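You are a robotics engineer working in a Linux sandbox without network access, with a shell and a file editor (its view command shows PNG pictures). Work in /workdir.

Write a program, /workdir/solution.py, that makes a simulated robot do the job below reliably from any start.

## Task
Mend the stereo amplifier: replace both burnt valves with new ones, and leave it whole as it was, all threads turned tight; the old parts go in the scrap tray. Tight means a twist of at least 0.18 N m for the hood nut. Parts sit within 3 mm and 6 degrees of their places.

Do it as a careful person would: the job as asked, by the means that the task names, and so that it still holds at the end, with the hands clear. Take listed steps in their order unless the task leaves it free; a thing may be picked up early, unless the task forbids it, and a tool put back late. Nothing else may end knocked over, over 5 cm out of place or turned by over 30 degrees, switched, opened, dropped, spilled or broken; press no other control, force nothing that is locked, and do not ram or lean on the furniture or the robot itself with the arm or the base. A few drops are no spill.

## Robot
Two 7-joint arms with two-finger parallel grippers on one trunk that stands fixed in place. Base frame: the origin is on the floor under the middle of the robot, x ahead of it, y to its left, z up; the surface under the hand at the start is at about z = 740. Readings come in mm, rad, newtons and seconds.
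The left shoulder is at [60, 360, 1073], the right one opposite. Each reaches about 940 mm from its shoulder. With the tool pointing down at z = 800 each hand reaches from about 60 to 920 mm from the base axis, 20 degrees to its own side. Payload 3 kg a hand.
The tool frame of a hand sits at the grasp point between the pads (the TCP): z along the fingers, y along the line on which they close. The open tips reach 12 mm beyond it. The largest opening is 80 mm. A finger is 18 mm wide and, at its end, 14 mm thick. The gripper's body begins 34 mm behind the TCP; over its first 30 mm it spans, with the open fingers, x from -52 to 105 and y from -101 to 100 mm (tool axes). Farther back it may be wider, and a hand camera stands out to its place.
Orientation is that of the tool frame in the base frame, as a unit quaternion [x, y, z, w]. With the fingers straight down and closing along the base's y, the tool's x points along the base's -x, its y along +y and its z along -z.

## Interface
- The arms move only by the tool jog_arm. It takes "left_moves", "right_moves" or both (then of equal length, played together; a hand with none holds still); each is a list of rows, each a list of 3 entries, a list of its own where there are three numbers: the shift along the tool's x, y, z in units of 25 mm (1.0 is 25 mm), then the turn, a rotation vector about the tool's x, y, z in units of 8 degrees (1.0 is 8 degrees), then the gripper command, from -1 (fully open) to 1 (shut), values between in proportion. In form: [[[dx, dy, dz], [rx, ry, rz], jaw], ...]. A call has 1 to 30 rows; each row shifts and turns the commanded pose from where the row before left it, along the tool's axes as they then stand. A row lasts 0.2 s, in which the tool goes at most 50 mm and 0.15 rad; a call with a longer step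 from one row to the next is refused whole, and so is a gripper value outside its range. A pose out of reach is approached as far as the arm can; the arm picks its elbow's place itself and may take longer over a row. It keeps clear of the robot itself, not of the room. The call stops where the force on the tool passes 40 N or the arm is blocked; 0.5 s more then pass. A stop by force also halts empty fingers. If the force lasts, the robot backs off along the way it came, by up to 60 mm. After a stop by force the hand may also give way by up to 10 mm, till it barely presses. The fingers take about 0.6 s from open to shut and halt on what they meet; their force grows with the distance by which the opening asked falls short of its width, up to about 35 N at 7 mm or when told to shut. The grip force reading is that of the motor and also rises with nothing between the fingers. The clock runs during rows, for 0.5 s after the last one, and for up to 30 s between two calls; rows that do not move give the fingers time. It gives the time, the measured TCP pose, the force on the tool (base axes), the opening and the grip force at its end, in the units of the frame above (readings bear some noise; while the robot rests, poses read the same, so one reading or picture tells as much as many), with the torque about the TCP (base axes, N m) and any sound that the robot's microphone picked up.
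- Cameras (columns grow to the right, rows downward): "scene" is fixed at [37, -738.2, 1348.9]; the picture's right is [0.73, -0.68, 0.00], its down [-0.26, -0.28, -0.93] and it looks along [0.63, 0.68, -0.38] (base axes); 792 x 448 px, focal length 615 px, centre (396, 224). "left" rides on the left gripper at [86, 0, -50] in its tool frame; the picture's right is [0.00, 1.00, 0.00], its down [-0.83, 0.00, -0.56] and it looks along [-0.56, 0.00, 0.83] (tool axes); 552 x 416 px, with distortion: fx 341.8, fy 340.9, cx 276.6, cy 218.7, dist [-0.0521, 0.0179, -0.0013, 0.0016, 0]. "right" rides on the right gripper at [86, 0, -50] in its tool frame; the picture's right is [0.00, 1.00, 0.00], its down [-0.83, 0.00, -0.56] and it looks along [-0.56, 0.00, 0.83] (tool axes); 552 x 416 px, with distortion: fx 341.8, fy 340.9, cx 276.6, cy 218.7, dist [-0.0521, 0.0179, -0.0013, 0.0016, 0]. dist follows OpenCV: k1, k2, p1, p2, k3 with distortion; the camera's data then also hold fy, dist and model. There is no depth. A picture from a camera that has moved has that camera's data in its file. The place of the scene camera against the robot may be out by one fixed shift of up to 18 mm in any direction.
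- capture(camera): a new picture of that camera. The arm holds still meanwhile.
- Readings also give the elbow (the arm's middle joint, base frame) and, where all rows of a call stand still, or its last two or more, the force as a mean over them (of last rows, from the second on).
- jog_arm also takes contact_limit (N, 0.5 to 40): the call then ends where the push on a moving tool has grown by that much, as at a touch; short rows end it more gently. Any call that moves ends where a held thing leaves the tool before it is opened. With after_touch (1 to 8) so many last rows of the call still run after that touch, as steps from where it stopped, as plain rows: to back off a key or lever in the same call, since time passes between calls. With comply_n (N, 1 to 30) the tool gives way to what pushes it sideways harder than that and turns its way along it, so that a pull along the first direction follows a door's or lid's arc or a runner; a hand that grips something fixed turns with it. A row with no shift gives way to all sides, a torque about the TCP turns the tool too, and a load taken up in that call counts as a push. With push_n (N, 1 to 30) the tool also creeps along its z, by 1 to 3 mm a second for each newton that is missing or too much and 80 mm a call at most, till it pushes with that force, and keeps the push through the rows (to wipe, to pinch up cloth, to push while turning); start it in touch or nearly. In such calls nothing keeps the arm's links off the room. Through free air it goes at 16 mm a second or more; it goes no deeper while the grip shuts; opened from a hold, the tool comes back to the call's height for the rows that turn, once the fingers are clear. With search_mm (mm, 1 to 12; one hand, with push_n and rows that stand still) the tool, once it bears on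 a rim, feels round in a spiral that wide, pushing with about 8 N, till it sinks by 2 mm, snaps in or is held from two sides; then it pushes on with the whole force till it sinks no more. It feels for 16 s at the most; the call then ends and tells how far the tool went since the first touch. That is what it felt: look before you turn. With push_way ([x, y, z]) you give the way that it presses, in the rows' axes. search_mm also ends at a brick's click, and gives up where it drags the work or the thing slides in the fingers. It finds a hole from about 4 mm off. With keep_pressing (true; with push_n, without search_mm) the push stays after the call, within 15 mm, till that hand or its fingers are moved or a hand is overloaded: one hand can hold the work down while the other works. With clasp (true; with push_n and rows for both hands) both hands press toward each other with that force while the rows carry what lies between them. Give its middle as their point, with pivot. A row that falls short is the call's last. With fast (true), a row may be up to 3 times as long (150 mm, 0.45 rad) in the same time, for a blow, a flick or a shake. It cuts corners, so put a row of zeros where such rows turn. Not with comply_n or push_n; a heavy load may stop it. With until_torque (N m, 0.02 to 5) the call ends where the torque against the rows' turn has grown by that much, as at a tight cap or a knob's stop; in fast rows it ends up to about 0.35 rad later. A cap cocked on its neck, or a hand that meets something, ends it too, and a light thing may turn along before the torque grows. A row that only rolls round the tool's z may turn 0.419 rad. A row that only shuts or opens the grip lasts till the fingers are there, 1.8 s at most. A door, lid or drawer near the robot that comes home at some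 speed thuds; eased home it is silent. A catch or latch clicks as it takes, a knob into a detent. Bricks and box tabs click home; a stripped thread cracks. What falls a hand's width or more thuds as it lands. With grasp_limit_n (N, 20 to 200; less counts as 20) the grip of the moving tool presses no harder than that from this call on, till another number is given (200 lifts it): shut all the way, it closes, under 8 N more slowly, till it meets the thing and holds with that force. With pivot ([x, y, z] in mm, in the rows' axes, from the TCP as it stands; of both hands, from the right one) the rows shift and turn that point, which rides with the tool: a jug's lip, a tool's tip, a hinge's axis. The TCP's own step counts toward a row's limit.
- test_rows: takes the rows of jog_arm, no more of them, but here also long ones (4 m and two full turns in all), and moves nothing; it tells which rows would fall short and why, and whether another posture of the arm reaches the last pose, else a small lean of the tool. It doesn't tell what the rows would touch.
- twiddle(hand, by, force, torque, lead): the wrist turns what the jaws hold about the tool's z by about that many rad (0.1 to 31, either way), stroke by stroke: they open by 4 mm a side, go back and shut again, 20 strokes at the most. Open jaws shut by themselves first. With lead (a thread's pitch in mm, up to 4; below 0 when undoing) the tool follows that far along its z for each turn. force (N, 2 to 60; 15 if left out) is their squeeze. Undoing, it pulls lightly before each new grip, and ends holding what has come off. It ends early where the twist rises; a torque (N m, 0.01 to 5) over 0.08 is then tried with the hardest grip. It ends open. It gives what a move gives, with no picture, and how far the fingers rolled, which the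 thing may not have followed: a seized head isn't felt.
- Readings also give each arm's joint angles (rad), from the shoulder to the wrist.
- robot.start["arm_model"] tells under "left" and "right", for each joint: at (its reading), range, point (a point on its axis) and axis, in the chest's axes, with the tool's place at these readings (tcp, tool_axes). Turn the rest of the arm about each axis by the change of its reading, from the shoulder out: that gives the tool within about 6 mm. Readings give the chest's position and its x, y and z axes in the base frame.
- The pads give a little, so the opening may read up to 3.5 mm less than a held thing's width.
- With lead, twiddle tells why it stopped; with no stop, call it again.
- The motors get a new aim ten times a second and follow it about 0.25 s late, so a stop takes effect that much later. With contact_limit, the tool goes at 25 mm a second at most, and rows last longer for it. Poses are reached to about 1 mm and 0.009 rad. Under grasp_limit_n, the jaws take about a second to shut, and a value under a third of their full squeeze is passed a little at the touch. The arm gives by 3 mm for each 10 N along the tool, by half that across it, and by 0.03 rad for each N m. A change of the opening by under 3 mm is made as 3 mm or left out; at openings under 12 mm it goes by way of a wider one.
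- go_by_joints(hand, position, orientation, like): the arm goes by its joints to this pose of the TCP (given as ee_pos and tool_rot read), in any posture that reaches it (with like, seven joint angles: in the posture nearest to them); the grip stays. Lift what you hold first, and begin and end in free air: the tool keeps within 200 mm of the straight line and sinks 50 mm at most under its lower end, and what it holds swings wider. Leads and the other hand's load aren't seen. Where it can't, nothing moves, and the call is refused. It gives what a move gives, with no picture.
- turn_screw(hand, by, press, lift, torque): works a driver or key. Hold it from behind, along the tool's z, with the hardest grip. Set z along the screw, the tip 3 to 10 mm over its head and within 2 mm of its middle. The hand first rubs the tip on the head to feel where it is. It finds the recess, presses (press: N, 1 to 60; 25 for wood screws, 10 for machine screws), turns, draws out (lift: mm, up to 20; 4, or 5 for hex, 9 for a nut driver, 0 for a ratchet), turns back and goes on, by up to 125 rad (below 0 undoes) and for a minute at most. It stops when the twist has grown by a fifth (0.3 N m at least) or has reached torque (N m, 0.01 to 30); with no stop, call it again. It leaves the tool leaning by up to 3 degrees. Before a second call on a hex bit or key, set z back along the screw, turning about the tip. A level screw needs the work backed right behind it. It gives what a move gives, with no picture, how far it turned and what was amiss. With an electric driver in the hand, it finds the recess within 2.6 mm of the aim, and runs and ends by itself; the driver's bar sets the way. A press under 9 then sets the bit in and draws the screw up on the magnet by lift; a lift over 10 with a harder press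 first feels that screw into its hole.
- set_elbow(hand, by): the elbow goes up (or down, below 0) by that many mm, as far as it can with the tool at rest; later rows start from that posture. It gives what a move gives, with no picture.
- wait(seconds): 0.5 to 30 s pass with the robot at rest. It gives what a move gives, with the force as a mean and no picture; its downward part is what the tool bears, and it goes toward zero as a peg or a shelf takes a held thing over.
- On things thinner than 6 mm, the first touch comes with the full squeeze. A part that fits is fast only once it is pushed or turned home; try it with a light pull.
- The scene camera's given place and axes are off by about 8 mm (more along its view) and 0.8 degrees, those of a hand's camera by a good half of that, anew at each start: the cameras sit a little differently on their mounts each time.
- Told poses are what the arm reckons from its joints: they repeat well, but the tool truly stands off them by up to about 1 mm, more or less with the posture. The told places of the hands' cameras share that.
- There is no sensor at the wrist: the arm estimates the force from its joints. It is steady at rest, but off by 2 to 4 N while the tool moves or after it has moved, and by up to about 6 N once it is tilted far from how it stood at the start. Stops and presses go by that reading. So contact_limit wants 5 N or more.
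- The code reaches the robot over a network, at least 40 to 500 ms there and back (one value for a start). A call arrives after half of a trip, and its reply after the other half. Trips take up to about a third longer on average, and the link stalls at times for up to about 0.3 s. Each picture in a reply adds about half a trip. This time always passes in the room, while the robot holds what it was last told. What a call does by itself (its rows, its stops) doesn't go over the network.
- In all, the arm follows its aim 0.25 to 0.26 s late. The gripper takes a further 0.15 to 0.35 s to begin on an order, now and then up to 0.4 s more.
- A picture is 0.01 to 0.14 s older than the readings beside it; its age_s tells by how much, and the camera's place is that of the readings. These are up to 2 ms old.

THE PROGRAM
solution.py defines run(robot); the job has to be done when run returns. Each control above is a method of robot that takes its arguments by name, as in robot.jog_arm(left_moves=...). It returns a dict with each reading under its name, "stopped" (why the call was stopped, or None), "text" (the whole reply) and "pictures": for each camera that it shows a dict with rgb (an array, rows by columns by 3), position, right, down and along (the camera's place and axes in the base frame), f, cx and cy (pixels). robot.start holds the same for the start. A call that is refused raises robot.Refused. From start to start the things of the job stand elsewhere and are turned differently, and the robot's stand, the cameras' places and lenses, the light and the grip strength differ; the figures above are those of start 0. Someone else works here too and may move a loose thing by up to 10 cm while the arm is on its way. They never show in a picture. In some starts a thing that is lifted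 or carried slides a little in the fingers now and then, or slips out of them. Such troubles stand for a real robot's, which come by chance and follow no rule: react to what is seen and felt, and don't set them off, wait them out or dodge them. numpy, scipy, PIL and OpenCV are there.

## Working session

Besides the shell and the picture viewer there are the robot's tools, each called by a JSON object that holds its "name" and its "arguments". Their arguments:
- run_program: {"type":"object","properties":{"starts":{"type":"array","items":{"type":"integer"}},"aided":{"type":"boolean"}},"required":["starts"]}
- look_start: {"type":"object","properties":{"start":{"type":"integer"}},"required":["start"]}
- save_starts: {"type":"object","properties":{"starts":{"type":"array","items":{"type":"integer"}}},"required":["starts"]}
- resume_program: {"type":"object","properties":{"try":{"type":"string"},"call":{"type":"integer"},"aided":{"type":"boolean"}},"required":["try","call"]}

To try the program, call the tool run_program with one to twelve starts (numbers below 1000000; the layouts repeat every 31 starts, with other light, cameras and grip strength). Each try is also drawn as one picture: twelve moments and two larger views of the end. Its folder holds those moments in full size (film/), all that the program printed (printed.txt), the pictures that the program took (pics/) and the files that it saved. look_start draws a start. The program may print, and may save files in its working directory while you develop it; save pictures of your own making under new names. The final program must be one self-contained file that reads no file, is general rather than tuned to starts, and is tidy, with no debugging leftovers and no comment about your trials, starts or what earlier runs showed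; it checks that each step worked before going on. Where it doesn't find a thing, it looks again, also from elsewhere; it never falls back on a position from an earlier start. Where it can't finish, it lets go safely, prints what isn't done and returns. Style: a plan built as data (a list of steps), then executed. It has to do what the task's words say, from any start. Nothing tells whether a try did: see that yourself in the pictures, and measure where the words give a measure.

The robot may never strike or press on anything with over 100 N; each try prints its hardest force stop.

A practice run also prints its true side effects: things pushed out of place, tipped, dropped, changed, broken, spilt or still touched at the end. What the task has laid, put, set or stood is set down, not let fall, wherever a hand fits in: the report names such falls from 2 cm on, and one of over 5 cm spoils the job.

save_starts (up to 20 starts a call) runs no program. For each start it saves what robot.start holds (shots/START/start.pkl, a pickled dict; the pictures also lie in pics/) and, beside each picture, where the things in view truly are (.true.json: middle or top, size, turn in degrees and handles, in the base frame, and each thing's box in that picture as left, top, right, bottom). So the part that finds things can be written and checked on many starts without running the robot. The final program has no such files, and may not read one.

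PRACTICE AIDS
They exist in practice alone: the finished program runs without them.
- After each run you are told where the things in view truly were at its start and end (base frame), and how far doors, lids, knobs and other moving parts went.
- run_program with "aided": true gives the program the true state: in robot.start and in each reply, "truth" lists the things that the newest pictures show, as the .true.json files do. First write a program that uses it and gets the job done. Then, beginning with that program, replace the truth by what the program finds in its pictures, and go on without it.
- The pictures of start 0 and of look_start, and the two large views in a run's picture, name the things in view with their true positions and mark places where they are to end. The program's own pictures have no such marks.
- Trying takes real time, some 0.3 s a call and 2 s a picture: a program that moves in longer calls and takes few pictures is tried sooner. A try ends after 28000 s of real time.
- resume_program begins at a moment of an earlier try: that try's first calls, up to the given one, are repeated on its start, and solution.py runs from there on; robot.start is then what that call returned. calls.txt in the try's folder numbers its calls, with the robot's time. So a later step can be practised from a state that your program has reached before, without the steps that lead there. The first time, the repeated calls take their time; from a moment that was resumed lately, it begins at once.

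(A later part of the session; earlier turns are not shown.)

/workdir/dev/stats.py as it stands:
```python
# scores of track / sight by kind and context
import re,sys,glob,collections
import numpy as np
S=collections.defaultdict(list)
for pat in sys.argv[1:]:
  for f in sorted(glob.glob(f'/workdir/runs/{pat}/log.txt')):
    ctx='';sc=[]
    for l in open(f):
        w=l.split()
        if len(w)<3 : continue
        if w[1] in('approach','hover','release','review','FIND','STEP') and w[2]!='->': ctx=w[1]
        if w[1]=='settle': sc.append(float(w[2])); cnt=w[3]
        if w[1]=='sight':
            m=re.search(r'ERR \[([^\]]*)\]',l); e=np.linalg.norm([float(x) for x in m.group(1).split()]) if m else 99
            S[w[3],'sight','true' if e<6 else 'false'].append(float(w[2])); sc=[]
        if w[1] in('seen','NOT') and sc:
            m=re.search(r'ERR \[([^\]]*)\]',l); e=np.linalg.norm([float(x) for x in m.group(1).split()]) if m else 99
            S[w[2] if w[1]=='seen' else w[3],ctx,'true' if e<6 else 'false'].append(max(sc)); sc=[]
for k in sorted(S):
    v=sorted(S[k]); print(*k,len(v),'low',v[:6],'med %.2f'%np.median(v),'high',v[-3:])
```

```bash
cd /workdir; cat dev/wrap.py dev/mk.sh dev/brief.sh dev/ed.py dev/h.py; ls runs | tail -20
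```

```text
# ================================================================ development logging
import builtins, pickle, time, traceback, sys as _sys
_LOG = open('log.txt', 'w')
_S = dict(t=0, n=0, truth=[], call=0, t0=time.time(), cpu=time.process_time())
np.set_printoptions(precision=1, suppress=True, linewidth=200)
def log(*a): builtins.print('%6.1f' % _S['t'], *a, file=_LOG, flush=True)
def print(*a):
    if a != _S.get('said'): builtins.print('[%.0f]' % _S['t'], str(a[0])[:130])
    _S['said'] = a; log('PRINT', *a)
class Proxy:
    def __init__(s, r): s.r, s.start, s.Refused = r, r.start, r.Refused
    def __getattr__(s, name):
        def call(**k):
            try: r = getattr(s.r, name)(**k)
            except s.Refused as e: log('   REFUSED', name, e); raise
            _S['call'] += 1; _S['t'] = r.get('time_s', _S['t'])
            if r.get('truth'): _S['truth'] = r['truth']
            if name == 'capture': _S['pic'] = r['pictures'][k['camera']]
            o = {a: (len(b) if a.endswith('moves') else b) for a, b in k.items() if a != 'push_way'}
            if name == 'test_rows':
                if 'every row is in reach' not in r['text']: log('   test_rows', r['text'][:300].replace('\n', ' '))
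            elif name != 'capture':
                h = k.get('hand') or ('left' if 'left_moves' in k else 'right')
                if r.get('stopped') or r.get('heard') or name != 'jog_arm' or len(o) > 1 or np.linalg.norm(r[h + '_ft_force']) > 8:
                    log('   #%d' % _S['call'], name, o, np.array(r[h + '_ee_pos']), 'F', np.array(r[h + '_ft_force']), 'w', r[h + '_width'], 'q', np.array(r[h + '_joint angles']), '|', r.get('stopped'), '|', r.get('heard', ''), r.get('fingers rolled', ''))
            return r
        return call
_NAMES = {'amplifier': 'stereo amplifier', 'nut': 'hood nut', 'hood': 'valve hood', 'tray': 'scrap tray', 'holder': 'valve holder', 'bench': 'kit board'}
_MID = {'amplifier': (28, 0, 69), 'hood': (0, 0, -10.5), 'tray': (0, 0, 17.5), 'holder': (0, 0, 10), 'bench': (0, 0, -4)}
def _desc(t):
    if t.pose is None: return t.kind.name + ' none'
    p = t.pose(_MID.get(t.kind.name, (0, 0, 0))); tilt = np.degrees(np.arccos(np.clip(t.pose.axis[2], -1, 1)))
    s = f'{t.kind.name} {p} tilt {tilt:.1f} ' + (f'dir {np.degrees(np.arctan2(t.pose.axis[1], t.pose.axis[0])):.0f}' if t.kind.turned else f'yaw {t.pose.yaw:.1f}')
    c = [a for a in _S['truth'] if a['name'] == _NAMES.get(t.kind.name, t.kind.name) and 'centre' in a]
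    if c:
        a = min(c, key=lambda a: np.linalg.norm(p - a['centre'])); s += f" ERR {p - a['centre']} (true tilt {a.get('tilt')} yaw {a.get('yaw')})"
    return s
def _draw(v, things, name):
    im = np.clip(np.exp(v.image) - 20, 0, 255)[..., ::-1].astype(np.uint8); S = 2
    im = cv2.resize(im, None, fx=S, fy=S, interpolation=cv2.INTER_CUBIC)
    for P, _ in [outline(t, v, things) for t in things] + ([outline(Thing(v.fingers, v.tool), v, None)] if v.fingers else []):
        for p in v.project(P)[0]: cv2.circle(im, tuple(np.round(((p + .5) * S - .5) * 8).astype(int)), 8, (255, 255, 0), -1, cv2.LINE_AA, 3)
    cv2.imwrite(name, im, [cv2.IMWRITE_JPEG_QUALITY, 88])
def _state(job): return [(t.kind.name, t.known, None if t.pose is None else (t.pose.p, t.pose.R)) for t in job.things]
_look = Hand.look
def look(self):
    v = _look(self); _S['n'] += 1; v.n = _S['n']; job = _S['job']
    pic = dict(_S['pic']); pic['rgb'] = cv2.imencode('.png', pic['rgb'])[1]
    pickle.dump(dict(pic=pic, mount=(self.mount.p, self.mount.R), width=self.width, bias=self.bias, truth=_S['truth'], state=_state(job), hand=self.name,
                     load=self.load and job.things.index(self.load), fitted={k: job.things.index(t) for k, t in job.fitted.items()}), open('v%03d.pkl' % v.n, 'wb'))
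    log('  look', v.n, self.name, '#%d' % _S['call'], self.pose.p, 'axis', np.round(self.pose.axis * 100).astype(int), 'w', self.width, 'q', self.joints)
    return v
Hand.look = look
_fit, _rate = fit, rate
def fit(*a, **k):
    r = _fit(*a, **k); _S['fit'] = ' '.join('%.2f/%d' % x for x in r)
    if _sys._getframe(1).f_code.co_name == 'calibrate': log('    fit', _S['fit'])
    return r
def _wrap(cls, name, before=None, after=None):
    f = getattr(cls, name)
    def g(self, *a, **k):
        x = before(self, *a, **k) if before else None
        r = f(self, *a, **k)
        if after: after(self, r, x, *a, **k)
        return r
    setattr(cls, name, g)
def _settled(job, r, was, thing, pose, views, *a, **k):
    c = _rate(thing.kind, r[1].p[None], r[1].R[None], views, 1.5)
    log('    settle %.2f' % r[0], _S['fit'], 'c %.2f' % c[1][0], _desc(Thing(thing.kind, r[1])))
def _shown(job, r, was, thing, views, *a, **k):
    log('   %s' % ('seen' if r else 'NOT SEEN'), _desc(thing), 'moved %.1f mm %.1f deg' % thing.off(was) if was and thing.pose else '')
    for v in views:
        if hasattr(v, 'n'): _draw(v, [t for t in job.things if t.known or t is thing and t.pose], 'a%03d.jpg' % v.n)
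_wrap(Workshop, 'settle', None, _settled)
for _n in ('track', 'spot'): _wrap(Workshop, _n, lambda j, t, *a, **k: t.pose, _shown)
_wrap(Workshop, 'sight', None, lambda j, r, x, t, *a: log('   sight %.2f' % r[0], _desc(Thing(t.kind, r[1]))))
_wrap(Workshop, 'find', lambda j, t: log(' FIND', _desc(t)), lambda j, r, x, t: _shown(j, True, None, t, r))
_wrap(Job, 'review', lambda j, p: log(' review', p))
def _cal(job, r, was, hand):
    if not was: log('  calibrated', hand.name, hand.calibrated, hand.mount.p, np.degrees(Rotation.from_matrix(hand.mount.R).as_rotvec()), 'bias', hand.bias, _desc(job.amp))
_wrap(Workshop, 'calibrate', lambda j, h: h.calibrated, _cal)
_wrap(Workshop, 'change_posture', lambda j, h, g, t: log('  POSTURE', h.name, h.aim.p, g.p, h.joints))
_wrap(Job, 'find_bench', None, lambda j, *a: log('  ', _desc(j.bench), '|', _desc(j.amp)))
def _lean(g): return np.degrees(np.arctan2(g.tool.axis[0], -g.tool.axis[2]))
_wrap(Job, 'approach', lambda j, h, t, pick: log(' approach', h.name, _desc(t), 'lean %.0f cost %.1f' % (_lean(pick.grasp), pick.cost), pick.grasp.tool.p), lambda j, r, *a: log('  approach ->', r))
_wrap(Job, 'lift', None, lambda j, r, x, h, t, w: log('  lifted, width', h.width))
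_wrap(Job, 'hover', lambda j, h, place, *a, **k: log(' hover', h.name, place.goal.p, 'cost %.1f' % place.cost), lambda j, r, x, h, place, *a, **k: log('  hover ->', r.p - place.tool.p, '%.1f deg' % apart(r, place.tool)[1]))
_wrap(Job, 'release', lambda j, h: log('  release', _desc(h.load) if h.load else None, 'w', h.width))
_wrap(Job, 'check_seat', None, lambda j, r, x, h, t, n: log('  seated', n, '%.1f mm %.1f deg' % t.off(j.seat(n))))
_wrap(Job, 'recover', lambda j: log(' recover'))
_wrap(Job, '__init__', None, lambda j, *a: _S.update(job=j))
_way = Workshop.way
def way(self, hand, goal, things):
    r = _way(self, hand, goal, things)
    if r is None:
        start = hand.aim; q, ok, _ = hand.chain.solve([start, goal])
        load = hand.load and Thing(hand.load.kind, hand.hold.tool.inverse())
        log('  NO WAY', hand.name, start.p, start.axis, goal.p, goal.axis, 'joints', hand.joints, 'model', q[0], q[1], ok, hand.ease([start, goal], things),
            {t.kind.name: clearance([start, goal], [t], hand.width, load, 20.0) for t in things if clearance([start, goal], [t], hand.width, load, 20.0).min() < 15})
    return r
Workshop.way = way
def _P(a): return None if a is None else (a.p.tolist(), a.R.tolist())
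def _U(a): return None if a is None else Pose(*a)
def _save(job, step):
    ix = job.things.index
    pickle.dump(dict(step=step, n=_S['n'], call=_S['call'], things=[(t.known, _P(t.pose)) for t in job.things], fitted={k: ix(t) for k, t in job.fitted.items()},
                     start={k: _S['start'][k] for k in ('arm_model', 'chest position', 'chest axes')},
                     hands=[dict(mount=_P(h.mount), bias=h.bias.tolist(), aim=_P(h.aim), opening=float(h.opening), parked=h.parked, calibrated=h.calibrated,
                                 load=h.load and ix(h.load), hold=h.hold and (_P(h.hold.tool), h.hold.width)) for h in job.hands]), open('state%03d.pkl' % _S['call'], 'wb'))
_attempt, _run = attempt, run
def attempt(job, what, *a):
    names = [s[0] for s in PLAN]
    if what in names:
        if _RESUME and names.index(what) < _RESUME['step']: return True
        if names.index(what) > 3: _save(job, names.index(what))
    log('STEP', what, '#%d' % _S['call']); return _attempt(job, what, *a)
def _restore(job, *a):
    R = _RESUME
    for t, (known, pose) in zip(job.things, R['things']): t.known, t.pose = known, _U(pose)
    job.fitted = {k: job.things[i] for k, i in R['fitted'].items()}
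    for h, d in zip(job.hands, R['hands']):
        h.mount, h.bias, h.aim, h.opening, h.parked, h.calibrated = _U(d['mount']), np.array(d['bias']), _U(d['aim']), d['opening'], d['parked'], d['calibrated']
        h.load = d['load'] and job.things[d['load']]; h.hold = d['hold'] and Grasp(_U(d['hold'][0]), d['hold'][1], 0)
        h.note(_S['start'])
    _S.update(n=R['n'], call=R['call'])
def run(robot):
    px = Proxy(robot); px.start = _S['start'] = dict(robot.start)
    _S['truth'] = robot.start.get('truth') or []
    if _RESUME:
        px.start.update(_RESUME['start'])
        blank = dict(position=(0, 0, 0), right=X, down=Y, along=Z, f=300, cx=20, cy=20, rgb=np.zeros((40, 40, 3)))
        px.start['pictures'] = dict(left=blank, right=blank, scene=blank)
        _wrap(Job, '__init__', None, _restore)
    else: pickle.dump(px.start, open('start.pkl', 'wb'))
    try: _run(px)
    except Exception: log(traceback.format_exc()); builtins.print(traceback.format_exc()[-600:])
    builtins.print('robot %.0f s, real %.0f s, cpu %.0f s, %d calls, %d looks' % (_S['t'], time.time() - _S['t0'], time.process_time() - _S['cpu'], _S['call'], _S['n']))
_RESUME = None
#!/bin/sh
cd /workdir
if [ "$1" = final ]; then cat parts/*.py > solution.py; else cat parts/*.py dev/wrap.py > solution.py; fi
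if [ -f "$1" ]; then python -c "import pickle;print('_RESUME =',pickle.load(open('$1','rb')))" >> solution.py; fi
if [ -n "$2" ]; then cat "$2" >> solution.py; fi
python -c "exec(open('solution.py').read().replace(\"open('log.txt', 'w')\",'None'))" && wc -l solution.py
#!/bin/sh
# short view of a log: brief.sh run [from [to]]
awk -v a=${2:-0} -v b=${3:-99999} '$1>=a && $1<=b' /workdir/runs/$1/log.txt | grep -v "settle\|  look \|approach -> True\|lifted\|seated" | sed -e "s/ (true tilt/ (t/; s/{'[a-z]*_moves': /{/; s/stopped in row \([0-9]*\) ([a-z]* hand): /@\1 /; s/the force on the tool changed.*/TOUCH/; s/; the commanded pose.*|/ |/; s/ q \[[^]]*\]//; s/  */ /g" | cut -c1-${W:-170}
def sub(p,a,b):
    p='/workdir/'+p; s=open(p).read(); assert s.count(a)==1,(p,a,s.count(a)); open(p,'w').write(s.replace(a,b))
def between(p,a,b,new):
    p='/workdir/'+p; s=open(p).read(); assert s.count(a)==1,(p,a,s.count(a)); i=s.index(a); j=s.index(b,i+1) if b else len(s); open(p,'w').write(s[:i]+new+s[j:])
exec(open('/workdir/dev/lib.py').read())
NAMES = {'amplifier': 'stereo amplifier', 'nut': 'hood nut', 'hood': 'valve hood', 'tray': 'scrap tray', 'holder': 'valve holder', 'bench': 'kit board'}
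MID = {'amplifier': (28, 0, 69), 'hood': (0, 0, -10.5), 'tray': (0, 0, 17.5), 'holder': (0, 0, 10), 'bench': (0, 0, -4)}
class H0:
    load=None
def ortho(R): return Rotation.from_matrix(R).as_matrix()
def load(f):
    """a job as it stood at this look, and the view"""
    d=pickle.load(open(f,'rb')); pic=dict(d['pic']); pic['rgb']=cv2.imdecode(pic['rgb'],1)
    v=View(pic,Pose(*d['mount']),d['width'],d['bias']); v.truth=d['truth']; v.name=f[-22:-4]
    J=Job.__new__(Job); global Hand
    keep=Hand; Hand=lambda *a:H0(); Job.__init__(J,None); Hand=keep
    for t,(n,k,p) in zip(J.things,d['state']):
        t.pose=p and Pose(p[0],ortho(p[1])); t.known=k
    J.fitted={k:J.things[i] for k,i in d['fitted'].items()}
    J.hand=J.hands[d['hand']=='right']; J.hand.load=d['load'] and J.things[d['load']]; J.hand.pose=v.tool
    return J,v
def trues(v,kind): return [a for a in v.truth if a['name']==NAMES.get(kind.name,kind.name) and 'centre' in a]
def tilt(t): return angle_between(t.pose.axis,Z)
def err(t,v):
    c=trues(v,t.kind)
    if not c or t.pose is None: return vec(99,99,99),99
    p=t.pose(MID.get(t.kind.name,(0,0,0))); a=min(c,key=lambda a:np.linalg.norm(p-a['centre']))
    return p-a['centre'],tilt(t)-a['tilt']
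def label(kind,a,views,others):
    c=vec(*a['centre']); R=np.array([turn(Z,d)@turn(Y,a['tilt']) for d in range(0,360,3)])
    e,col=rate(kind,np.tile(c,(len(R),1)),R,views,2); t=Thing(kind,Pose(c,R[(e+.3*col).argmax()]))
    s=fit(views,[([t],Pose(c),vec(1,1,.7,.7,.7,2))],others,4)[0]; return t,s
def files(pat): return sorted(glob.glob(f'/workdir/runs/{pat}/v[0-9]*.pkl'))
014_start39
014_start49
015_start39
015_start45
015_start58
015_start60
016_start23
016_start5
017_start23
017_start5
018_start23
018_start5
019_start14
019_start2
020_start0
020_start18
020_start20
020_start26
020_start4
020_start8
```

```bash
cd /workdir; for s in 4 8 18 26; do echo == $s; cat runs/020_start$s/printed.txt; grep -c "look " runs/020_start$s/log.txt; grep "NOT SEEN\|FIND\|NO WAY\|POSTURE\|approach -> False\|blocked\|REFUSED\|test_rows" runs/020_start$s/log.txt | cut -c1-220; done; python dev/stats.py '020*'
```

```text
== 4
[868] The amplifier is mended.
robot 868 s, real 1503 s, cpu 114 s, 293 calls, 44 looks
46
  62.0    NOT SEEN tray none 
 535.7   approach -> False
 560.0    NOT SEEN new valve [539.3 219.7 793.5] tilt 91.7 dir -0 ERR [ 0.3 -0.3  1.5] (true tilt 91 yaw -90.0) moved 0.0 mm 0.0 deg
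== 8
[1060] The amplifier is mended.
robot 1060 s, real 1848 s, cpu 107 s, 351 calls, 56 looks
58
  41.1    NOT SEEN tray none 
  41.1    NOT SEEN new valve none 
  85.7    NOT SEEN new valve none 
  85.7  FIND new valve none
 732.8   approach -> False
== 18
[881] The amplifier is mended.
robot 881 s, real 1540 s, cpu 98 s, 303 calls, 45 looks
47
  38.2    NOT SEEN tray none 
 301.5    NOT SEEN amplifier [ 519.7 -445.5  816.1] tilt 0.0 yaw -45.3 ERR [ 0.7  0.5 -0.9] (true tilt 0 yaw -135.0) moved 0.0 mm 0.0 deg
 556.7    NOT SEEN new valve [ 705.2 -131.3  793.2] tilt 92.3 dir -160 ERR [-0.8 -0.3  0.2] (true tilt 92 yaw 115.0) moved 0.0 mm 0.0 deg
== 26
[895] The amplifier is mended.
robot 895 s, real 1519 s, cpu 94 s, 299 calls, 44 looks
46
  38.2    NOT SEEN tray none 
 617.7   approach -> False
amplifier approach true 45 low [0.45, 0.48, 0.49, 0.54, 0.57, 0.58] med 0.82 high [0.89, 0.89, 0.89]
amplifier hover true 25 low [0.53, 0.55, 0.55, 0.57, 0.58, 0.58] med 0.76 high [0.84, 0.86, 0.88]
amplifier sight false 11 low [0.0, 0.0, 0.0, 0.0, 0.0, 0.0] med 0.00 high [0.28, 0.4, 0.53]
amplifier sight true 17 low [0.5, 0.51, 0.51, 0.52, 0.56, 0.56] med 0.59 high [0.67, 0.68, 0.87]
burnt approach true 12 low [0.63, 0.66, 0.68, 0.75, 0.78, 0.82] med 0.82 high [0.85, 0.88, 0.88]
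burnt hover true 12 low [0.72, 0.73, 0.76, 0.77, 0.78, 0.78] med 0.80 high [0.84, 0.85, 0.87]
burnt review false 1 low [0.87] med 0.87 high [0.87]
burnt review true 5 low [0.75, 0.86, 0.86, 0.89, 0.94] med 0.86 high [0.86, 0.89, 0.94]
burnt sight false 2 low [1.01, 1.07] med 1.04 high [1.01, 1.07]
burnt sight true 11 low [0.82, 0.92, 0.93, 0.94, 0.99, 1.04] med 1.04 high [1.1, 1.12, 1.13]
holder sight true 6 low [1.0, 1.17, 1.19, 1.19, 1.2, 1.2] med 1.19 high [1.19, 1.2, 1.2]
hood approach true 14 low [0.8, 0.81, 0.84, 0.84, 0.87, 0.87] med 0.89 high [0.92, 0.96, 0.98]
hood hover true 16 low [0.17, 0.68, 0.73, 0.74, 0.8, 0.83] med 0.85 high [0.88, 0.88, 0.9]
hood release true 13 low [0.81, 0.81, 0.87, 0.88, 0.88, 0.89] med 0.90 high [0.93, 0.96, 0.98]
hood sight true 1 low [1.17] med 1.17 high [1.17]
new approach true 24 low [0.6, 0.61, 0.61, 0.64, 0.64, 0.64] med 0.78 high [0.85, 0.86, 0.89]
new hover true 22 low [0.43, 0.51, 0.54, 0.62, 0.64, 0.64] med 0.70 high [0.8, 0.86, 0.87]
new release true 21 low [0.66, 0.7, 0.72, 0.72, 0.74, 0.75] med 0.81 high [0.85, 0.87, 0.89]
new sight false 6 low [0.34, 0.57, 0.58, 0.6, 0.62, 0.82] med 0.59 high [0.6, 0.62, 0.82]
new sight true 12 low [0.91, 0.95, 0.98, 0.98, 1.0, 1.01] med 1.02 high [1.05, 1.06, 1.1]
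nut approach true 37 low [0.62, 0.67, 0.67, 0.69, 0.72, 0.73] med 0.80 high [0.83, 0.85, 0.87]
nut hover true 10 low [0.65, 0.69, 0.7, 0.71, 0.72, 0.73] med 0.72 high [0.76, 0.76, 0.79]
nut release true 6 low [0.53, 0.8, 0.81, 0.83, 0.83, 0.87] med 0.82 high [0.83, 0.83, 0.87]
nut sight false 1 low [0.0] med 0.00 high [0.0]
nut sight true 2 low [0.7, 0.96] med 0.83 high [0.7, 0.96]
tray hover true 12 low [0.84, 0.88, 0.89, 0.9, 0.91, 0.91] med 0.92 high [0.93, 0.93, 0.94]
tray review true 12 low [0.86, 0.92, 0.93, 0.94, 0.96, 0.97] med 0.97 high [0.98, 0.98, 0.98]
tray sight false 6 low [0.0, 0.0, 0.0, 0.0, 0.0, 0.0] med 0.00 high [0.0, 0.0, 0.0]
tray sight true 6 low [1.0, 1.16, 1.17, 1.18, 1.22, 1.22] med 1.17 high [1.18, 1.22, 1.22]
```

```bash
cd /workdir; W=190 dev/brief.sh 020_start8 | head -170
```

```text
 0.0 STEP find the amplifier #0
 0.0 bench [755.8 2.4 744. ] tilt 0.0 yaw 0.4 | amplifier [728.3 2.5 817. ] tilt 0.0 yaw 0.4 ERR [-3.7 0.5 0. ] (t 0 yaw -90.0)
 28.3 fit 0.89/1011 0.97/270
 28.3 fit 0.89/1011 0.97/270
 28.3 calibrated left True [-3.4 2.4 -9.5] [ 0.2 -0.2 -0.2] bias [0. 0. 0.] amplifier [732.8 2.9 816.7] tilt 0.0 yaw 0.1 ERR [ 0.8 0.9 -0.3] (t 0 yaw -90.0)
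 28.3 STEP look over the left end of the mat #15
 41.1 bench [758.7 2.2 743.7] tilt 0.0 yaw 0.0 ERR [-0.3 0.2 -0.3] (t 0 yaw -90.0) | amplifier [732.8 2.9 816.7] tilt 0.0 yaw 0.1 ERR [ 0.8 0.9 -0.3] (true tilt 0 yaw -90.0)
 41.1 sight 0.00 tray none
 41.1 NOT SEEN tray none 
 41.1 sight 1.00 holder [719.3 262.8 757.9] tilt 0.0 yaw 0.0 ERR [ 0.3 0.8 -0.1] (t 0 yaw -90.0)
 41.1 seen holder [719.3 262.8 757.9] tilt 0.0 yaw 0.0 ERR [ 0.3 0.8 -0.1] (t 0 yaw -90.0) 
 41.1 sight 0.98 new valve [714.9 338.2 763.5] tilt 92.0 dir 10 ERR [ 0.9 0.2 -0.5] (t 92 yaw 10.0)
 41.1 seen new valve [714.9 338.2 763.5] tilt 92.0 dir 10 ERR [ 0.9 0.2 -0.5] (t 92 yaw 10.0) 
 41.1 sight 0.82 new valve [719.1 233.1 812.8] tilt 3.1 dir -96 ERR [ 0.1 -0.9 14.8] (t 0 yaw -90.0)
 41.1 NOT SEEN new valve none 
 41.1 STEP look over the right end of the mat #23
 72.8 fit 0.86/975 0.92/270
 72.8 fit 0.86/975 0.92/270
 72.8 calibrated right True [0.3 5.7 3.4] [ 0.2 -0. 0.6] bias [ 0.5 1.3 -0.3] amplifier [732.8 2.9 816.7] tilt 0.0 yaw 0.2 ERR [ 0.8 0.9 -0.3] (t 0 yaw -90.0)
 85.7 bench [759.1 2.5 743.7] tilt 0.0 yaw 0.1 ERR [ 0.1 0.5 -0.3] (t 0 yaw -90.0) | amplifier [732.8 2.9 816.7] tilt 0.0 yaw 0.2 ERR [ 0.8 0.9 -0.3] (true tilt 0 yaw -90.0)
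 85.7 sight 1.00 tray [ 729.8 -277.6 762.8] tilt 0.0 yaw 0.1 ERR [ 0.8 0.4 -2.2] (t 0 yaw -90.0)
 85.7 seen tray [ 729.8 -277.6 762.8] tilt 0.0 yaw 0.1 ERR [ 0.8 0.4 -2.2] (t 0 yaw -90.0) 
 85.7 sight 0.57 new valve [ 592.6 -437.8 749.4] tilt 84.9 dir -62 ERR [-126.4 -671.8 -48.6] (t 0 yaw -90.0)
 85.7 NOT SEEN new valve none 
 85.7 STEP find the scrap tray and the new valves #46
 85.7 FIND new valve none
 100.0 sight 0.60 new valve [ 589.6 -178.7 753.2] tilt 87.1 dir -65 ERR [-129.4 -412.7 -44.8] (t 0 yaw -90.0)
 110.9 sight 0.34 new valve [821.5 82.5 865.7] tilt 111.5 dir 0 ERR [ 102.5 -151.5 67.7] (t 0 yaw -90.0)
 123.4 sight 0.62 new valve [763.8 -80.4 834.2] tilt 26.1 dir 118 ERR [ 44.8 -314.4 36.2] (t 0 yaw -90.0)
 135.3 sight 0.58 new valve [776. 1. 861.6] tilt 91.8 dir 150 ERR [ 57. -233. 63.6] (t 0 yaw -90.0)
 154.1 sight 0.98 new valve [722. 236.4 794.6] tilt 4.2 dir 41 ERR [ 3. 2.4 -3.4] (t 0 yaw -90.0)
 154.1 seen new valve [722. 236.4 794.6] tilt 4.2 dir 41 ERR [ 3. 2.4 -3.4] (t 0 yaw -90.0) 
 154.1 STEP unscrew the hood nut and set it aside #88
 154.1 approach left nut [704.8 2.8 880.7] tilt 0.0 dir 93 ERR [ 0.8 0.8 -0.3] (t 0 yaw -90.0) lean 0 cost 0.1 [0. 0. 7.5]
 162.7 seen amplifier [732.6 2.7 816.5] tilt 0.0 yaw 0.0 ERR [ 0.6 0.7 -0.5] (t 0 yaw -90.0) moved 0.3 mm 0.1 deg
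 162.7 seen nut [704.8 2.4 880.2] tilt 0.0 dir 78 ERR [ 0.8 0.4 -0.8] (t 0 yaw -90.0) moved 0.5 mm 0.0 deg
 167.9 #95 jog_arm {10, 'contact_limit': 8} [704.6 1.9 888.1] F [1.2 1.4 2.8] w 46.9 | None | 
 235.0 #96 twiddle {'hand': 'left', 'by': -31, 'force': 25, 'lead': np.float64(-1.0)} [704.2 3.7 891.3] F [-0.8 0.1 -0.9] w 39.5 | None | -15.184
 237.0 approach left nut [704.8 2.4 882.6] tilt 0.0 dir 78 ERR [ 0.8 0.4 -0.4] (t 0 yaw 52.0) lean 0 cost 0.0 [0. 0. 7.5]
 245.4 seen amplifier [732.9 2.7 816.5] tilt 0.0 yaw 0.1 ERR [ 0.9 0.7 -0.5] (t 0 yaw -90.0) moved 0.3 mm 0.0 deg
 245.4 seen nut [705.2 2.2 882.3] tilt 0.0 dir 65 ERR [ 1.2 0.2 -0.7] (t 0 yaw 52.0) moved 0.3 mm 0.0 deg
 250.5 #104 jog_arm {10, 'contact_limit': 8} [705.3 2.1 889. ] F [0.3 0.6 3.1] w 47.6 | None | 
 319.1 #105 twiddle {'hand': 'left', 'by': -31, 'force': 25, 'lead': np.float64(-1.0)} [704. 3.3 891.9] F [ 1.4 -0.9 -0.7] w 40.6 | None | -15.184
 321.1 approach left nut [705.2 2.2 884.7] tilt 0.0 dir 65 ERR [ 1.2 0.2 -1.3] (t 0 yaw -172.0) lean 0 cost 0.0 [0. 0. 7.5]
 329.8 seen amplifier [733. 2.8 816.4] tilt 0.0 yaw 0.1 ERR [ 1. 0.8 -0.6] (t 0 yaw -90.0) moved 0.2 mm 0.1 deg
 329.8 seen nut [705.3 2.3 884.6] tilt 0.0 dir 60 ERR [ 1.3 0.3 -1.4] (t 0 yaw -172.0) moved 0.0 mm 0.0 deg
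 334.9 #113 jog_arm {10, 'contact_limit': 8} [705.7 2.1 892.4] F [1. 0.5 2.4] w 47.6 | None | 
 407.1 #114 twiddle {'hand': 'left', 'by': -31, 'force': 25, 'lead': np.float64(-1.0)} [703.4 3.9 893.2] F [ 0.9 -0.7 2.7] w 41.3 | None | -10.804
 409.1 approach left nut [705.3 2.3 886.3] tilt 0.0 dir 60 ERR [ 1.3 0.3 -0.7] (t 0 yaw -12.0) lean 0 cost 0.0 [0. 0. 7.5]
 414.7 seen amplifier [732.9 2.6 816.2] tilt 0.0 yaw 0.1 ERR [ 0.9 0.6 -0.8] (t 0 yaw -90.0) moved 0.3 mm 0.0 deg
 414.7 seen nut [705.3 1.9 885.5] tilt 0.0 dir 60 ERR [ 1.3 -0.1 -1.5] (t 0 yaw -12.0) moved 0.7 mm 0.0 deg
 419.8 #122 jog_arm {10, 'contact_limit': 8} [705.5 2.2 892.9] F [1.1 1.1 1.5] w 48.3 | None | 
 459.8 #123 twiddle {'hand': 'left', 'by': -31, 'force': 25, 'lead': np.float64(-1.0)} [703.3 3.5 899.4] F [ 1.1 0.1 -0.9] w 25.5 | it has come off its thread and is still held | -4.276
 462.8 recover
 464.4 hover left [814.7 210.7 755.7] cost 1.9
 471.2 seen nut [816.1 209.6 785. ] tilt 0.7 dir -104 ERR [ 1.1 0.6 -0. ] (t 0 yaw 46.0) moved 1.8 mm 0.8 deg
 472.9 hover -> [-1.6 0.7 0.6] 0.8 deg
 477.2 #133 jog_arm {12, 'contact_limit': 5} [812.2 211. 763.3] F [ 2.4 -0.5 2. ] w 25.5 | @12 TOUCH
 478.2 release nut [813.8 210.3 755.5] tilt 0.1 dir 114 ERR [ 0.8 1.3 -0.5] (t 1 yaw 46.0) w 25.5
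 483.0 seen nut [813.3 210.1 756.3] tilt 0.0 dir 105 ERR [0.3 1.1 0.3] (t 0 yaw 46.0) moved 1.0 mm 0.1 deg
 483.0 STEP take off the hood and set it aside #138
 483.0 approach left hood [704.9 2.6 861.7] tilt 0.0 yaw 0.1 ERR [ 0.9 0.6 -0.3] (t 0 yaw -90.0) lean 0 cost 1.3 [ 0. 0. -7.]
 491.5 seen amplifier [732.9 2.5 816.4] tilt 0.0 yaw 0.1 ERR [ 0.9 0.5 -0.6] (t 0 yaw -90.0) moved 0.2 mm 0.0 deg
 491.5 seen hood [704.9 2.6 862.1] tilt 0.0 yaw 0.0 ERR [0.9 0.6 0.1] (t 0 yaw -90.0) moved 0.2 mm 0.1 deg
 496.7 #145 jog_arm {10, 'contact_limit': 8} [704.9 3.1 865.7] F [1.8 0.6 1.5] w 66.5 | None | 
 500.6 hover left [830.3 370.7 768.7] cost 4.3
 507.2 seen hood [831.7 370.8 787.7] tilt 0.2 yaw -0.1 ERR [ 0.7 0.8 -0.3] (t 0 yaw -90.0) moved 1.1 mm 0.2 deg
 509.0 hover -> [-0.9 -0.1 0.5] 0.4 deg
 513.2 #154 jog_arm {12, 'contact_limit': 5} [829.7 370.7 762.2] F [1.6 1.5 3. ] w 43.8 | @12 TOUCH
 514.2 release hood [830.6 370.8 758.2] tilt 0.2 yaw 0.4 ERR [0.6 0.8 0.2] (t 0 yaw -89.0) w 43.8
 519.0 seen hood [830.6 370.9 758.2] tilt 0.2 yaw 0.6 ERR [0.6 0.9 0.2] (t 0 yaw -89.0) moved 0.1 mm 0.5 deg
 519.0 STEP put the right burnt valve in the scrap tray #159
 519.0 approach right burnt valve [704.9 -39.5 833.4] tilt 0.0 dir 56 ERR [ 0.9 0.5 -0.6] (t 0 yaw -90.0) lean 45 cost 0.5 [ 0. 0. 14.]
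 553.7 seen amplifier [732.1 3.6 815.7] tilt 0.0 yaw 0.6 ERR [ 0.1 1.6 -1.3] (t 0 yaw -90.0) moved 1.2 mm 0.6 deg
 553.7 seen burnt valve [704.1 -38.7 832.8] tilt 0.0 dir 55 ERR [ 0.1 1.3 -1.2] (t 0 yaw -90.0) moved 0.6 mm 0.0 deg
 558.8 #168 jog_arm {10, 'contact_limit': 8} [703.5 -40.2 847.9] F [ 0.3 -0.1 0.5] w 50.0 | None | 
 562.7 #170 jog_arm {6} [703.8 -40.2 902.7] F [ 1.1 -0.2 0.2] w 28.0 | None | pop 
 562.7 hover right [ 725.4 -313.6 774.1] cost 2.7
 568.8 seen burnt valve [ 724.3 -314. 864.6] tilt 64.2 dir 1 ERR [-0.7 1. 0.6] (t 65 yaw 127.0) moved 1.7 mm 0.8 deg
 568.8 seen tray [ 731. -276.6 765.3] tilt 0.0 yaw 0.2 ERR [2. 1.4 0.3] (t 0 yaw -90.0) moved 2.9 mm 0.1 deg
 570.7 hover -> [2.8 1.1 1.6] 0.6 deg
 575.7 #177 jog_arm {12, 'contact_limit': 5} [ 740.7 -313.8 785.2] F [ 0.7 -0.5 0.9] w 28.0 | @11 TOUCH
 576.7 release burnt valve [ 727.1 -312.5 779.7] tilt 64.2 dir 0 ERR [-0.9 0.5 0.7] (t 65 yaw 126.0) w 28.0
 579.9 review [ 731. -276.6 767.8]
 589.6 seen tray [ 730. -276.7 762.3] tilt 0.0 yaw 0.3 ERR [ 1. 1.3 -2.7] (t 0 yaw -90.0) moved 3.1 mm 0.1 deg
 589.6 sight 1.07 burnt valve [ 731.8 -312.6 759.4] tilt 91.0 dir -0 ERR [ 0.8 -0.6 -8.6] (t 92 yaw 87.0)
 589.6 seen burnt valve [ 731.8 -312.6 759.4] tilt 91.0 dir -0 ERR [ 0.8 -0.6 -8.6] (t 92 yaw 87.0) moved 20.8 mm 26.9 deg
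 589.6 STEP put the left burnt valve in the scrap tray #188
 589.6 approach right burnt valve [703.7 45.2 832.7] tilt 0.0 dir 54 ERR [-0.3 1.2 -1.3] (t 0 yaw -90.0) lean 30 cost 1.0 [ 0. 0. 14.]
 608.0 seen amplifier [732.3 3.1 816.1] tilt 0.0 yaw 0.1 ERR [ 0.3 1.1 -0.9] (t 0 yaw -90.0) moved 0.5 mm 0.6 deg
 608.0 seen burnt valve [704.4 45.2 833.2] tilt 0.0 dir 61 ERR [ 0.4 1.2 -0.8] (t 0 yaw -90.0) moved 0.2 mm 0.0 deg
 613.1 #195 jog_arm {10, 'contact_limit': 8} [703.6 43.7 847.5] F [ 0.3 -1.3 0.6] w 32.9 | None | 
 616.5 #197 jog_arm {6} [703.6 43.5 902.1] F [ 0.1 -0.9 -0.5] w 27.6 | None | pop 
 616.5 hover right [ 719.6 -240.7 782.6] cost 4.1
 622.9 seen burnt valve [ 719. -240.7 872. ] tilt 51.8 dir 0 ERR [-1. 1.3 -1. ] (t 50 yaw -80.0) moved 0.7 mm 1.6 deg
 622.9 seen tray [ 728.1 -276.5 765.1] tilt 0.0 yaw 0.3 ERR [-0.9 1.5 0.1] (t 0 yaw -90.0) moved 3.4 mm 0.1 deg
 624.9 hover -> [-1.6 0.1 3.6] 1.7 deg
 630.4 #204 jog_arm {12, 'contact_limit': 5} [ 727.7 -241.6 792.7] F [ 0.6 -1.6 0.9] w 27.6 | @12 TOUCH
 631.4 release burnt valve [ 717.1 -240.2 782.5] tilt 50.1 dir 0 ERR [-0.9 1.8 -1.5] (t 48 yaw -80.0) w 27.6
 634.6 review [ 728.1 -276.5 767.6]
 644.3 seen tray [ 729.9 -276.6 762.5] tilt 0.0 yaw 0.2 ERR [ 0.9 1.4 -2.5] (t 0 yaw -90.0) moved 3.1 mm 0.1 deg
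 644.3 sight 1.01 burnt valve [ 737.5 -231.2 758.7] tilt 89.2 dir 1 ERR [ 0.5 1.8 -8.3] (t 92 yaw -88.0)
 644.3 seen burnt valve [ 737.5 -231.2 758.7] tilt 89.2 dir 1 ERR [ 0.5 1.8 -8.3] (t 92 yaw -88.0) moved 32.7 mm 39.1 deg
 644.3 seen burnt valve [ 731.9 -312.5 759.4] tilt 91.0 dir -0 ERR [ 0.9 -0.5 -8.6] (t 92 yaw 87.0) moved 0.1 mm 0.1 deg
 644.3 STEP plug a new valve into the right socket #215
 644.3 approach left new valve [722. 236.4 794.6] tilt 4.2 dir 41 ERR [ 3. 2.4 -3.4] (t 0 yaw -90.0) lean 30 cost 0.5 [-2. 0. 9.5]
 672.5 seen new valve [718.7 233.3 796.4] tilt 3.6 dir 41 ERR [-0.3 -0.7 -1.6] (t 0 yaw -90.0) moved 4.7 mm 0.6 deg
 677.8 #224 jog_arm {10, 'contact_limit': 8} [720.3 234.7 805.8] F [ 2.4 -0.4 2.8] w 49.7 | None | 
 682.0 hover left [704.4 -38.9 833.1] cost 1.2
 691.9 seen new valve [703.7 -39.1 863.3] tilt 4.4 dir 24 ERR [0.7 0.9 0.3] (t 4 yaw 64.0) moved 1.6 mm 4.4 deg
 691.9 seen amplifier [732.8 3.4 817.4] tilt 0.0 yaw 0.1 ERR [0.8 1.4 0.4] (t 0 yaw -90.0) moved 1.4 mm 0.1 deg
 694.6 hover -> [ 0.8 0.8 -0.4] 4.6 deg
 697.0 #233 jog_arm {4, 'contact_limit': 6} [703.5 -38. 857.6] F [0.6 1.7 2.2] w 27.6 | None | 
 701.4 #234 jog_arm {5, 'push_n': 22, 'search_mm': 4} [704.1 -39. 846.4] F [1.2 1.2 3.9] w 27.6 | @5 it sank and bears again, or is held from two sides | 
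 703.0 hover left [704.9 -38.7 834.4] cost 1.2
 705.9 seen new valve [705.2 -38.7 860.9] tilt 0.4 dir -21 ERR [ 1.2 1.3 -0.1] (t 1 yaw 64.0) moved 0.3 mm 0.3 deg
 705.9 seen amplifier [732.7 3.3 817.3] tilt 0.0 yaw 0.1 ERR [0.7 1.3 0.3] (t 0 yaw -90.0) moved 0.2 mm 0.1 deg
 707.9 hover -> [-0.1 -0.1 0.1] 0.3 deg
 709.4 #241 jog_arm {4, 'contact_limit': 6} [703.5 -38.8 856.3] F [ 1.9 -0.1 1.2] w 27.6 | None | 
 713.6 #242 jog_arm {5, 'push_n': 22, 'search_mm': 4} [703.3 -38.8 842.2] F [ 1.8 -0.9 0.5] w 27.6 | @5 it sank and bears again, or is held from two sides | snap 
 713.6 release new valve [704.9 -38.7 834.2] tilt 0.4 dir -113 ERR [0.9 1.3 0.2] (t 1 yaw 64.0) w 27.6
 718.4 seen new valve [706. -38.6 832.2] tilt 1.7 dir -31 ERR [ 2. 1.4 -1.8] (t 1 yaw 64.0) moved 2.2 mm 1.7 deg
 718.4 STEP plug a new valve into the left socket #246
 718.4 approach left new valve [714.9 338.2 763.5] tilt 92.0 dir 10 ERR [ 1.9 -7.8 -0.5] (t 92 yaw 96.0) lean 90 cost 4.9 [-13. 0. 6.]
 732.8 seen new valve [713.1 346.6 764. ] tilt 92.0 dir 9 ERR [ 0.1 0.6 -0. ] (t 92 yaw 96.0) moved 8.6 mm 0.3 deg
 732.8 approach -> False
 732.8 approach left new valve [713.1 346.6 764. ] tilt 92.0 dir 9 ERR [ 0.1 0.6 -0. ] (t 92 yaw 96.0) lean 90 cost 0.2 [0. 0. 6.]
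 741.7 seen new valve [713.6 346.9 763.6] tilt 92.0 dir 9 ERR [ 0.6 0.9 -0.4] (t 92 yaw 96.0) moved 0.7 mm 0.1 deg
 746.9 #258 jog_arm {10, 'contact_limit': 8} [718.8 347.9 763.2] F [-0.1 -0.9 1. ] w 32.9 | None | 
 750.3 hover left [638.3 370.3 763.7] cost 2.9
 755.4 seen new valve [638.4 369.6 794.2] tilt 91.9 dir -80 ERR [0.4 0.6 0.2] (t 92 yaw 7.0) moved 1.3 mm 0.3 deg
 757.2 hover -> [-1.1 0.1 -0.8] 0.2 deg
 761.5 #267 jog_arm {12, 'contact_limit': 5} [637.5 364.5 762.8] F [ 0.5 -0.8 3.1] w 27.6 | @12 TOUCH
 762.5 release new valve [637.6 370.3 763.8] tilt 91.9 dir -80 ERR [0.6 0.3 0.8] (t 92 yaw 7.0) w 27.6
 767.0 seen new valve [638.4 370.4 763.4] tilt 92.0 dir -80 ERR [0.4 0.4 0.4] (t 92 yaw 7.0) moved 0.9 mm 0.2 deg
 767.0 approach left new valve [638.4 370.4 763.4] tilt 92.0 dir -80 ERR [0.4 0.4 0.4] (t 92 yaw 7.0) lean 45 cost 1.5 [-2.8 0. 24.8]
 774.0 seen new valve [638.4 369.7 764.2] tilt 92.0 dir -80 ERR [ 0.4 -0.3 1.2] (t 92 yaw 7.0) moved 1.0 mm 0.5 deg
 779.3 #279 jog_arm {10, 'contact_limit': 8} [642.5 345. 766.1] F [1.8 0.9 0.4] w 49.3 | None | 
 783.2 hover left [704.7 45.3 834.3] cost 1.8
 789.1 seen new valve [703.7 43.5 860.6] tilt 1.1 dir -120 ERR [ 0.7 0.5 -0.4] (t 1 yaw 27.0) moved 2.1 mm 1.0 deg
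 789.1 seen amplifier [732.8 2.7 817.1] tilt 0.0 yaw -0.1 ERR [0.8 0.7 0.1] (t 0 yaw -90.0) moved 0.5 mm 0.2 deg
 791.0 hover -> [1.2 1.3 1.1] 1.0 deg
 792.6 #287 jog_arm {4, 'contact_limit': 6} [707.5 49.2 875.6] F [2.3 0.5 0. ] w 27.6 | None | 
 796.9 #288 jog_arm {5, 'push_n': 22, 'search_mm': 4} [707.9 49.1 860.1] F [0.2 0.2 3. ] w 27.6 | @5 it sank and bears again, or is held from two sides | snap 
 796.9 release new valve [705. 44.7 834.1] tilt 1.1 dir 14 ERR [-0. -0.3 0.1] (t 2 yaw 27.0) w 27.6
 801.6 seen new valve [706.6 46.3 833.9] tilt 2.6 dir 42 ERR [ 1.6 1.3 -0.1] (t 2 yaw 27.0) moved 2.3 mm 1.6 deg
 801.6 STEP put the hood back on #292
 801.6 approach left hood [830.6 370.9 758.2] tilt 0.2 yaw 0.6 ERR [0.6 0.9 0.2] (t 0 yaw -89.0) lean 0 cost 0.9 [ 0. 0. -7.]
 810.0 seen hood [830.7 370.9 758.1] tilt 0.2 yaw 0.6 ERR [0.7 0.9 0.1] (t 0 yaw -89.0) moved 0.1 mm 0.0 deg
 815.4 #299 jog_arm {10, 'contact_limit': 8} [830.7 370.5 762.3] F [ 1.4 -0.2 1.5] w 65.8 | None | 
 819.3 hover left [704.8 2.8 873.1] cost 2.3
 826.1 seen hood [705. 2.9 885.8] tilt 0.2 yaw -0.3 ERR [ 1. 0.9 -0.2] (t 0 yaw -90.0) moved 0.9 mm 0.1 deg
 826.1 seen amplifier [733.1 2.8 816.3] tilt 0.0 yaw 0.1 ERR [ 1.1 0.8 -0.7] (t 0 yaw -90.0) moved 0.9 mm 0.2 deg
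 828.4 hover -> [-0.6 -0.3 -0.1] 0.3 deg
 831.2 #307 jog_arm {9, 'contact_limit': 5} [703.8 1.6 866.3] F [0.3 0.6 2.1] w 43.8 | @9 TOUCH
 831.2 release hood [704.7 1.8 862.1] tilt 0.2 yaw -0.3 ERR [ 0.7 0.8 -0.9] (t 0 yaw -90.0) w 43.8
 836.0 seen hood [704.5 2.6 862. ] tilt 0.6 yaw -0.1 ERR [ 1.5 0.6 -0. ] (t 0 yaw -90.0) moved 0.8 mm 0.7 deg
 836.0 STEP screw the hood nut on tight #311
 836.0 approach left nut [813.3 210.1 756.3] tilt 0.0 dir 105 ERR [0.3 1.1 0.3] (t 0 yaw 46.0) lean 0 cost 0.0 [0. 0. 7.5]
 843.7 seen nut [813.4 210.3 756.4] tilt 0.0 dir 105 ERR [0.4 1.3 0.4] (t 0 yaw 46.0) moved 0.2 mm 0.0 deg
 848.9 #318 jog_arm {10, 'contact_limit': 8} [813.4 210.2 764.7] F [1.5 0.8 4.6] w 47.9 | None | 
 852.9 hover left [705.1 2.7 886.3] cost 0.0
 858.6 seen nut [706.5 3.3 910. ] tilt 0.6 dir -36 ERR [0.5 1.3 1. ] (t 0 yaw 40.0) moved 1.3 mm 0.7 deg
 858.6 seen amplifier [732.6 2.7 816.8] tilt 0.0 yaw 0.2 ERR [ 0.6 0.7 -0.2] (t 0 yaw -90.0) moved 0.7 mm 0.1 deg
 860.8 hover -> [-1.1 -1.4 1. ] 0.6 deg
 863.1 #326 jog_arm {9, 'contact_limit': 5} [705.8 0.8 902.7] F [1.4 0.3 1.9] w 24.5 | @8 TOUCH
 868.0 #327 jog_arm {5, 'push_n': 8, 'search_mm': 3} [704. 2.8 895.6] F [ 1.2 -0.1 2.4] w 24.5 | @5 it sank and bears again, or is held from two sides | 
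 910.1 #328 twiddle {'hand': 'left', 'by': 12, 'force': 25, 'lead': np.float64(1.0), 'torque': 0.3} [703.5 3.3 893.7] F [ 0.8 -0.5 1.4] w 38.5 | None | 12.008
 912.1 approach left nut [704.6 4. 885.6] tilt 0.5 dir -10 ERR [0.6 2. 0.6] (t 0 yaw 71.0) lean 0 cost 0.0 [0. 0. 7.5]
 921.9 seen amplifier [732.3 2.7 817. ] tilt 0.0 yaw 0.1 ERR [0.3 0.7 0. ] (t 0 yaw -90.0) moved 0.4 mm 0.1 deg
```

```bash
cd /workdir; ls runs | tr '\n' ' '; echo; grep -l "left the tool\|slipped" runs/*/log.txt runs/*/printed.txt runs/*/calls.txt 2>/dev/null; grep -h "left the tool" runs/*/log.txt | cut -c1-260; ls runs/020_start0 | grep -v "^[av][0-9]" | tr '\n' ' '
```

```text
003_start3 004_start3 005_start3 006_start3 007_start1 008_start3 009_start3 010_start3 011_start3 012_start3 013_start3 014_start31 014_start32 014_start39 014_start49 015_start39 015_start45 015_start58 015_start60 016_start23 016_start5 017_start23 017_start5 018_start23 018_start5 019_start14 019_start2 020_start0 020_start18 020_start20 020_start26 020_start4 020_start8 
runs/020_start0/log.txt
runs/020_start20/log.txt
runs/010_start3/printed.txt
runs/020_start0/printed.txt
 706.9    #286 jog_arm {'left_moves': 19} [704.1 325.9 918.4] F [-1.1  0.5  1.4] w 0.0 q [ 0.3  0.5 -0.3  1.8  0.1  0.8 -0.8] | stopped in row 9 (left hand): the held thing left the tool; the commanded pose is now the measured one | thud 
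1153.9    #566 jog_arm {'left_moves': 19} [880.5 318.8 995.1] F [ 0.2  1.2 -1.1] w 19.2 q [-2.5 -1.   2.3  1.2  0.5  0.9 -1.9] | stopped in row 14 (left hand): the held thing left the tool; the commanded pose is now the measured one | thud 
calls.txt film film.png log.txt pics printed.txt solution.py start.pkl state047.pkl state090.pkl state111.pkl state140.pkl state167.pkl state213.pkl state256.pkl state275.pkl 
```

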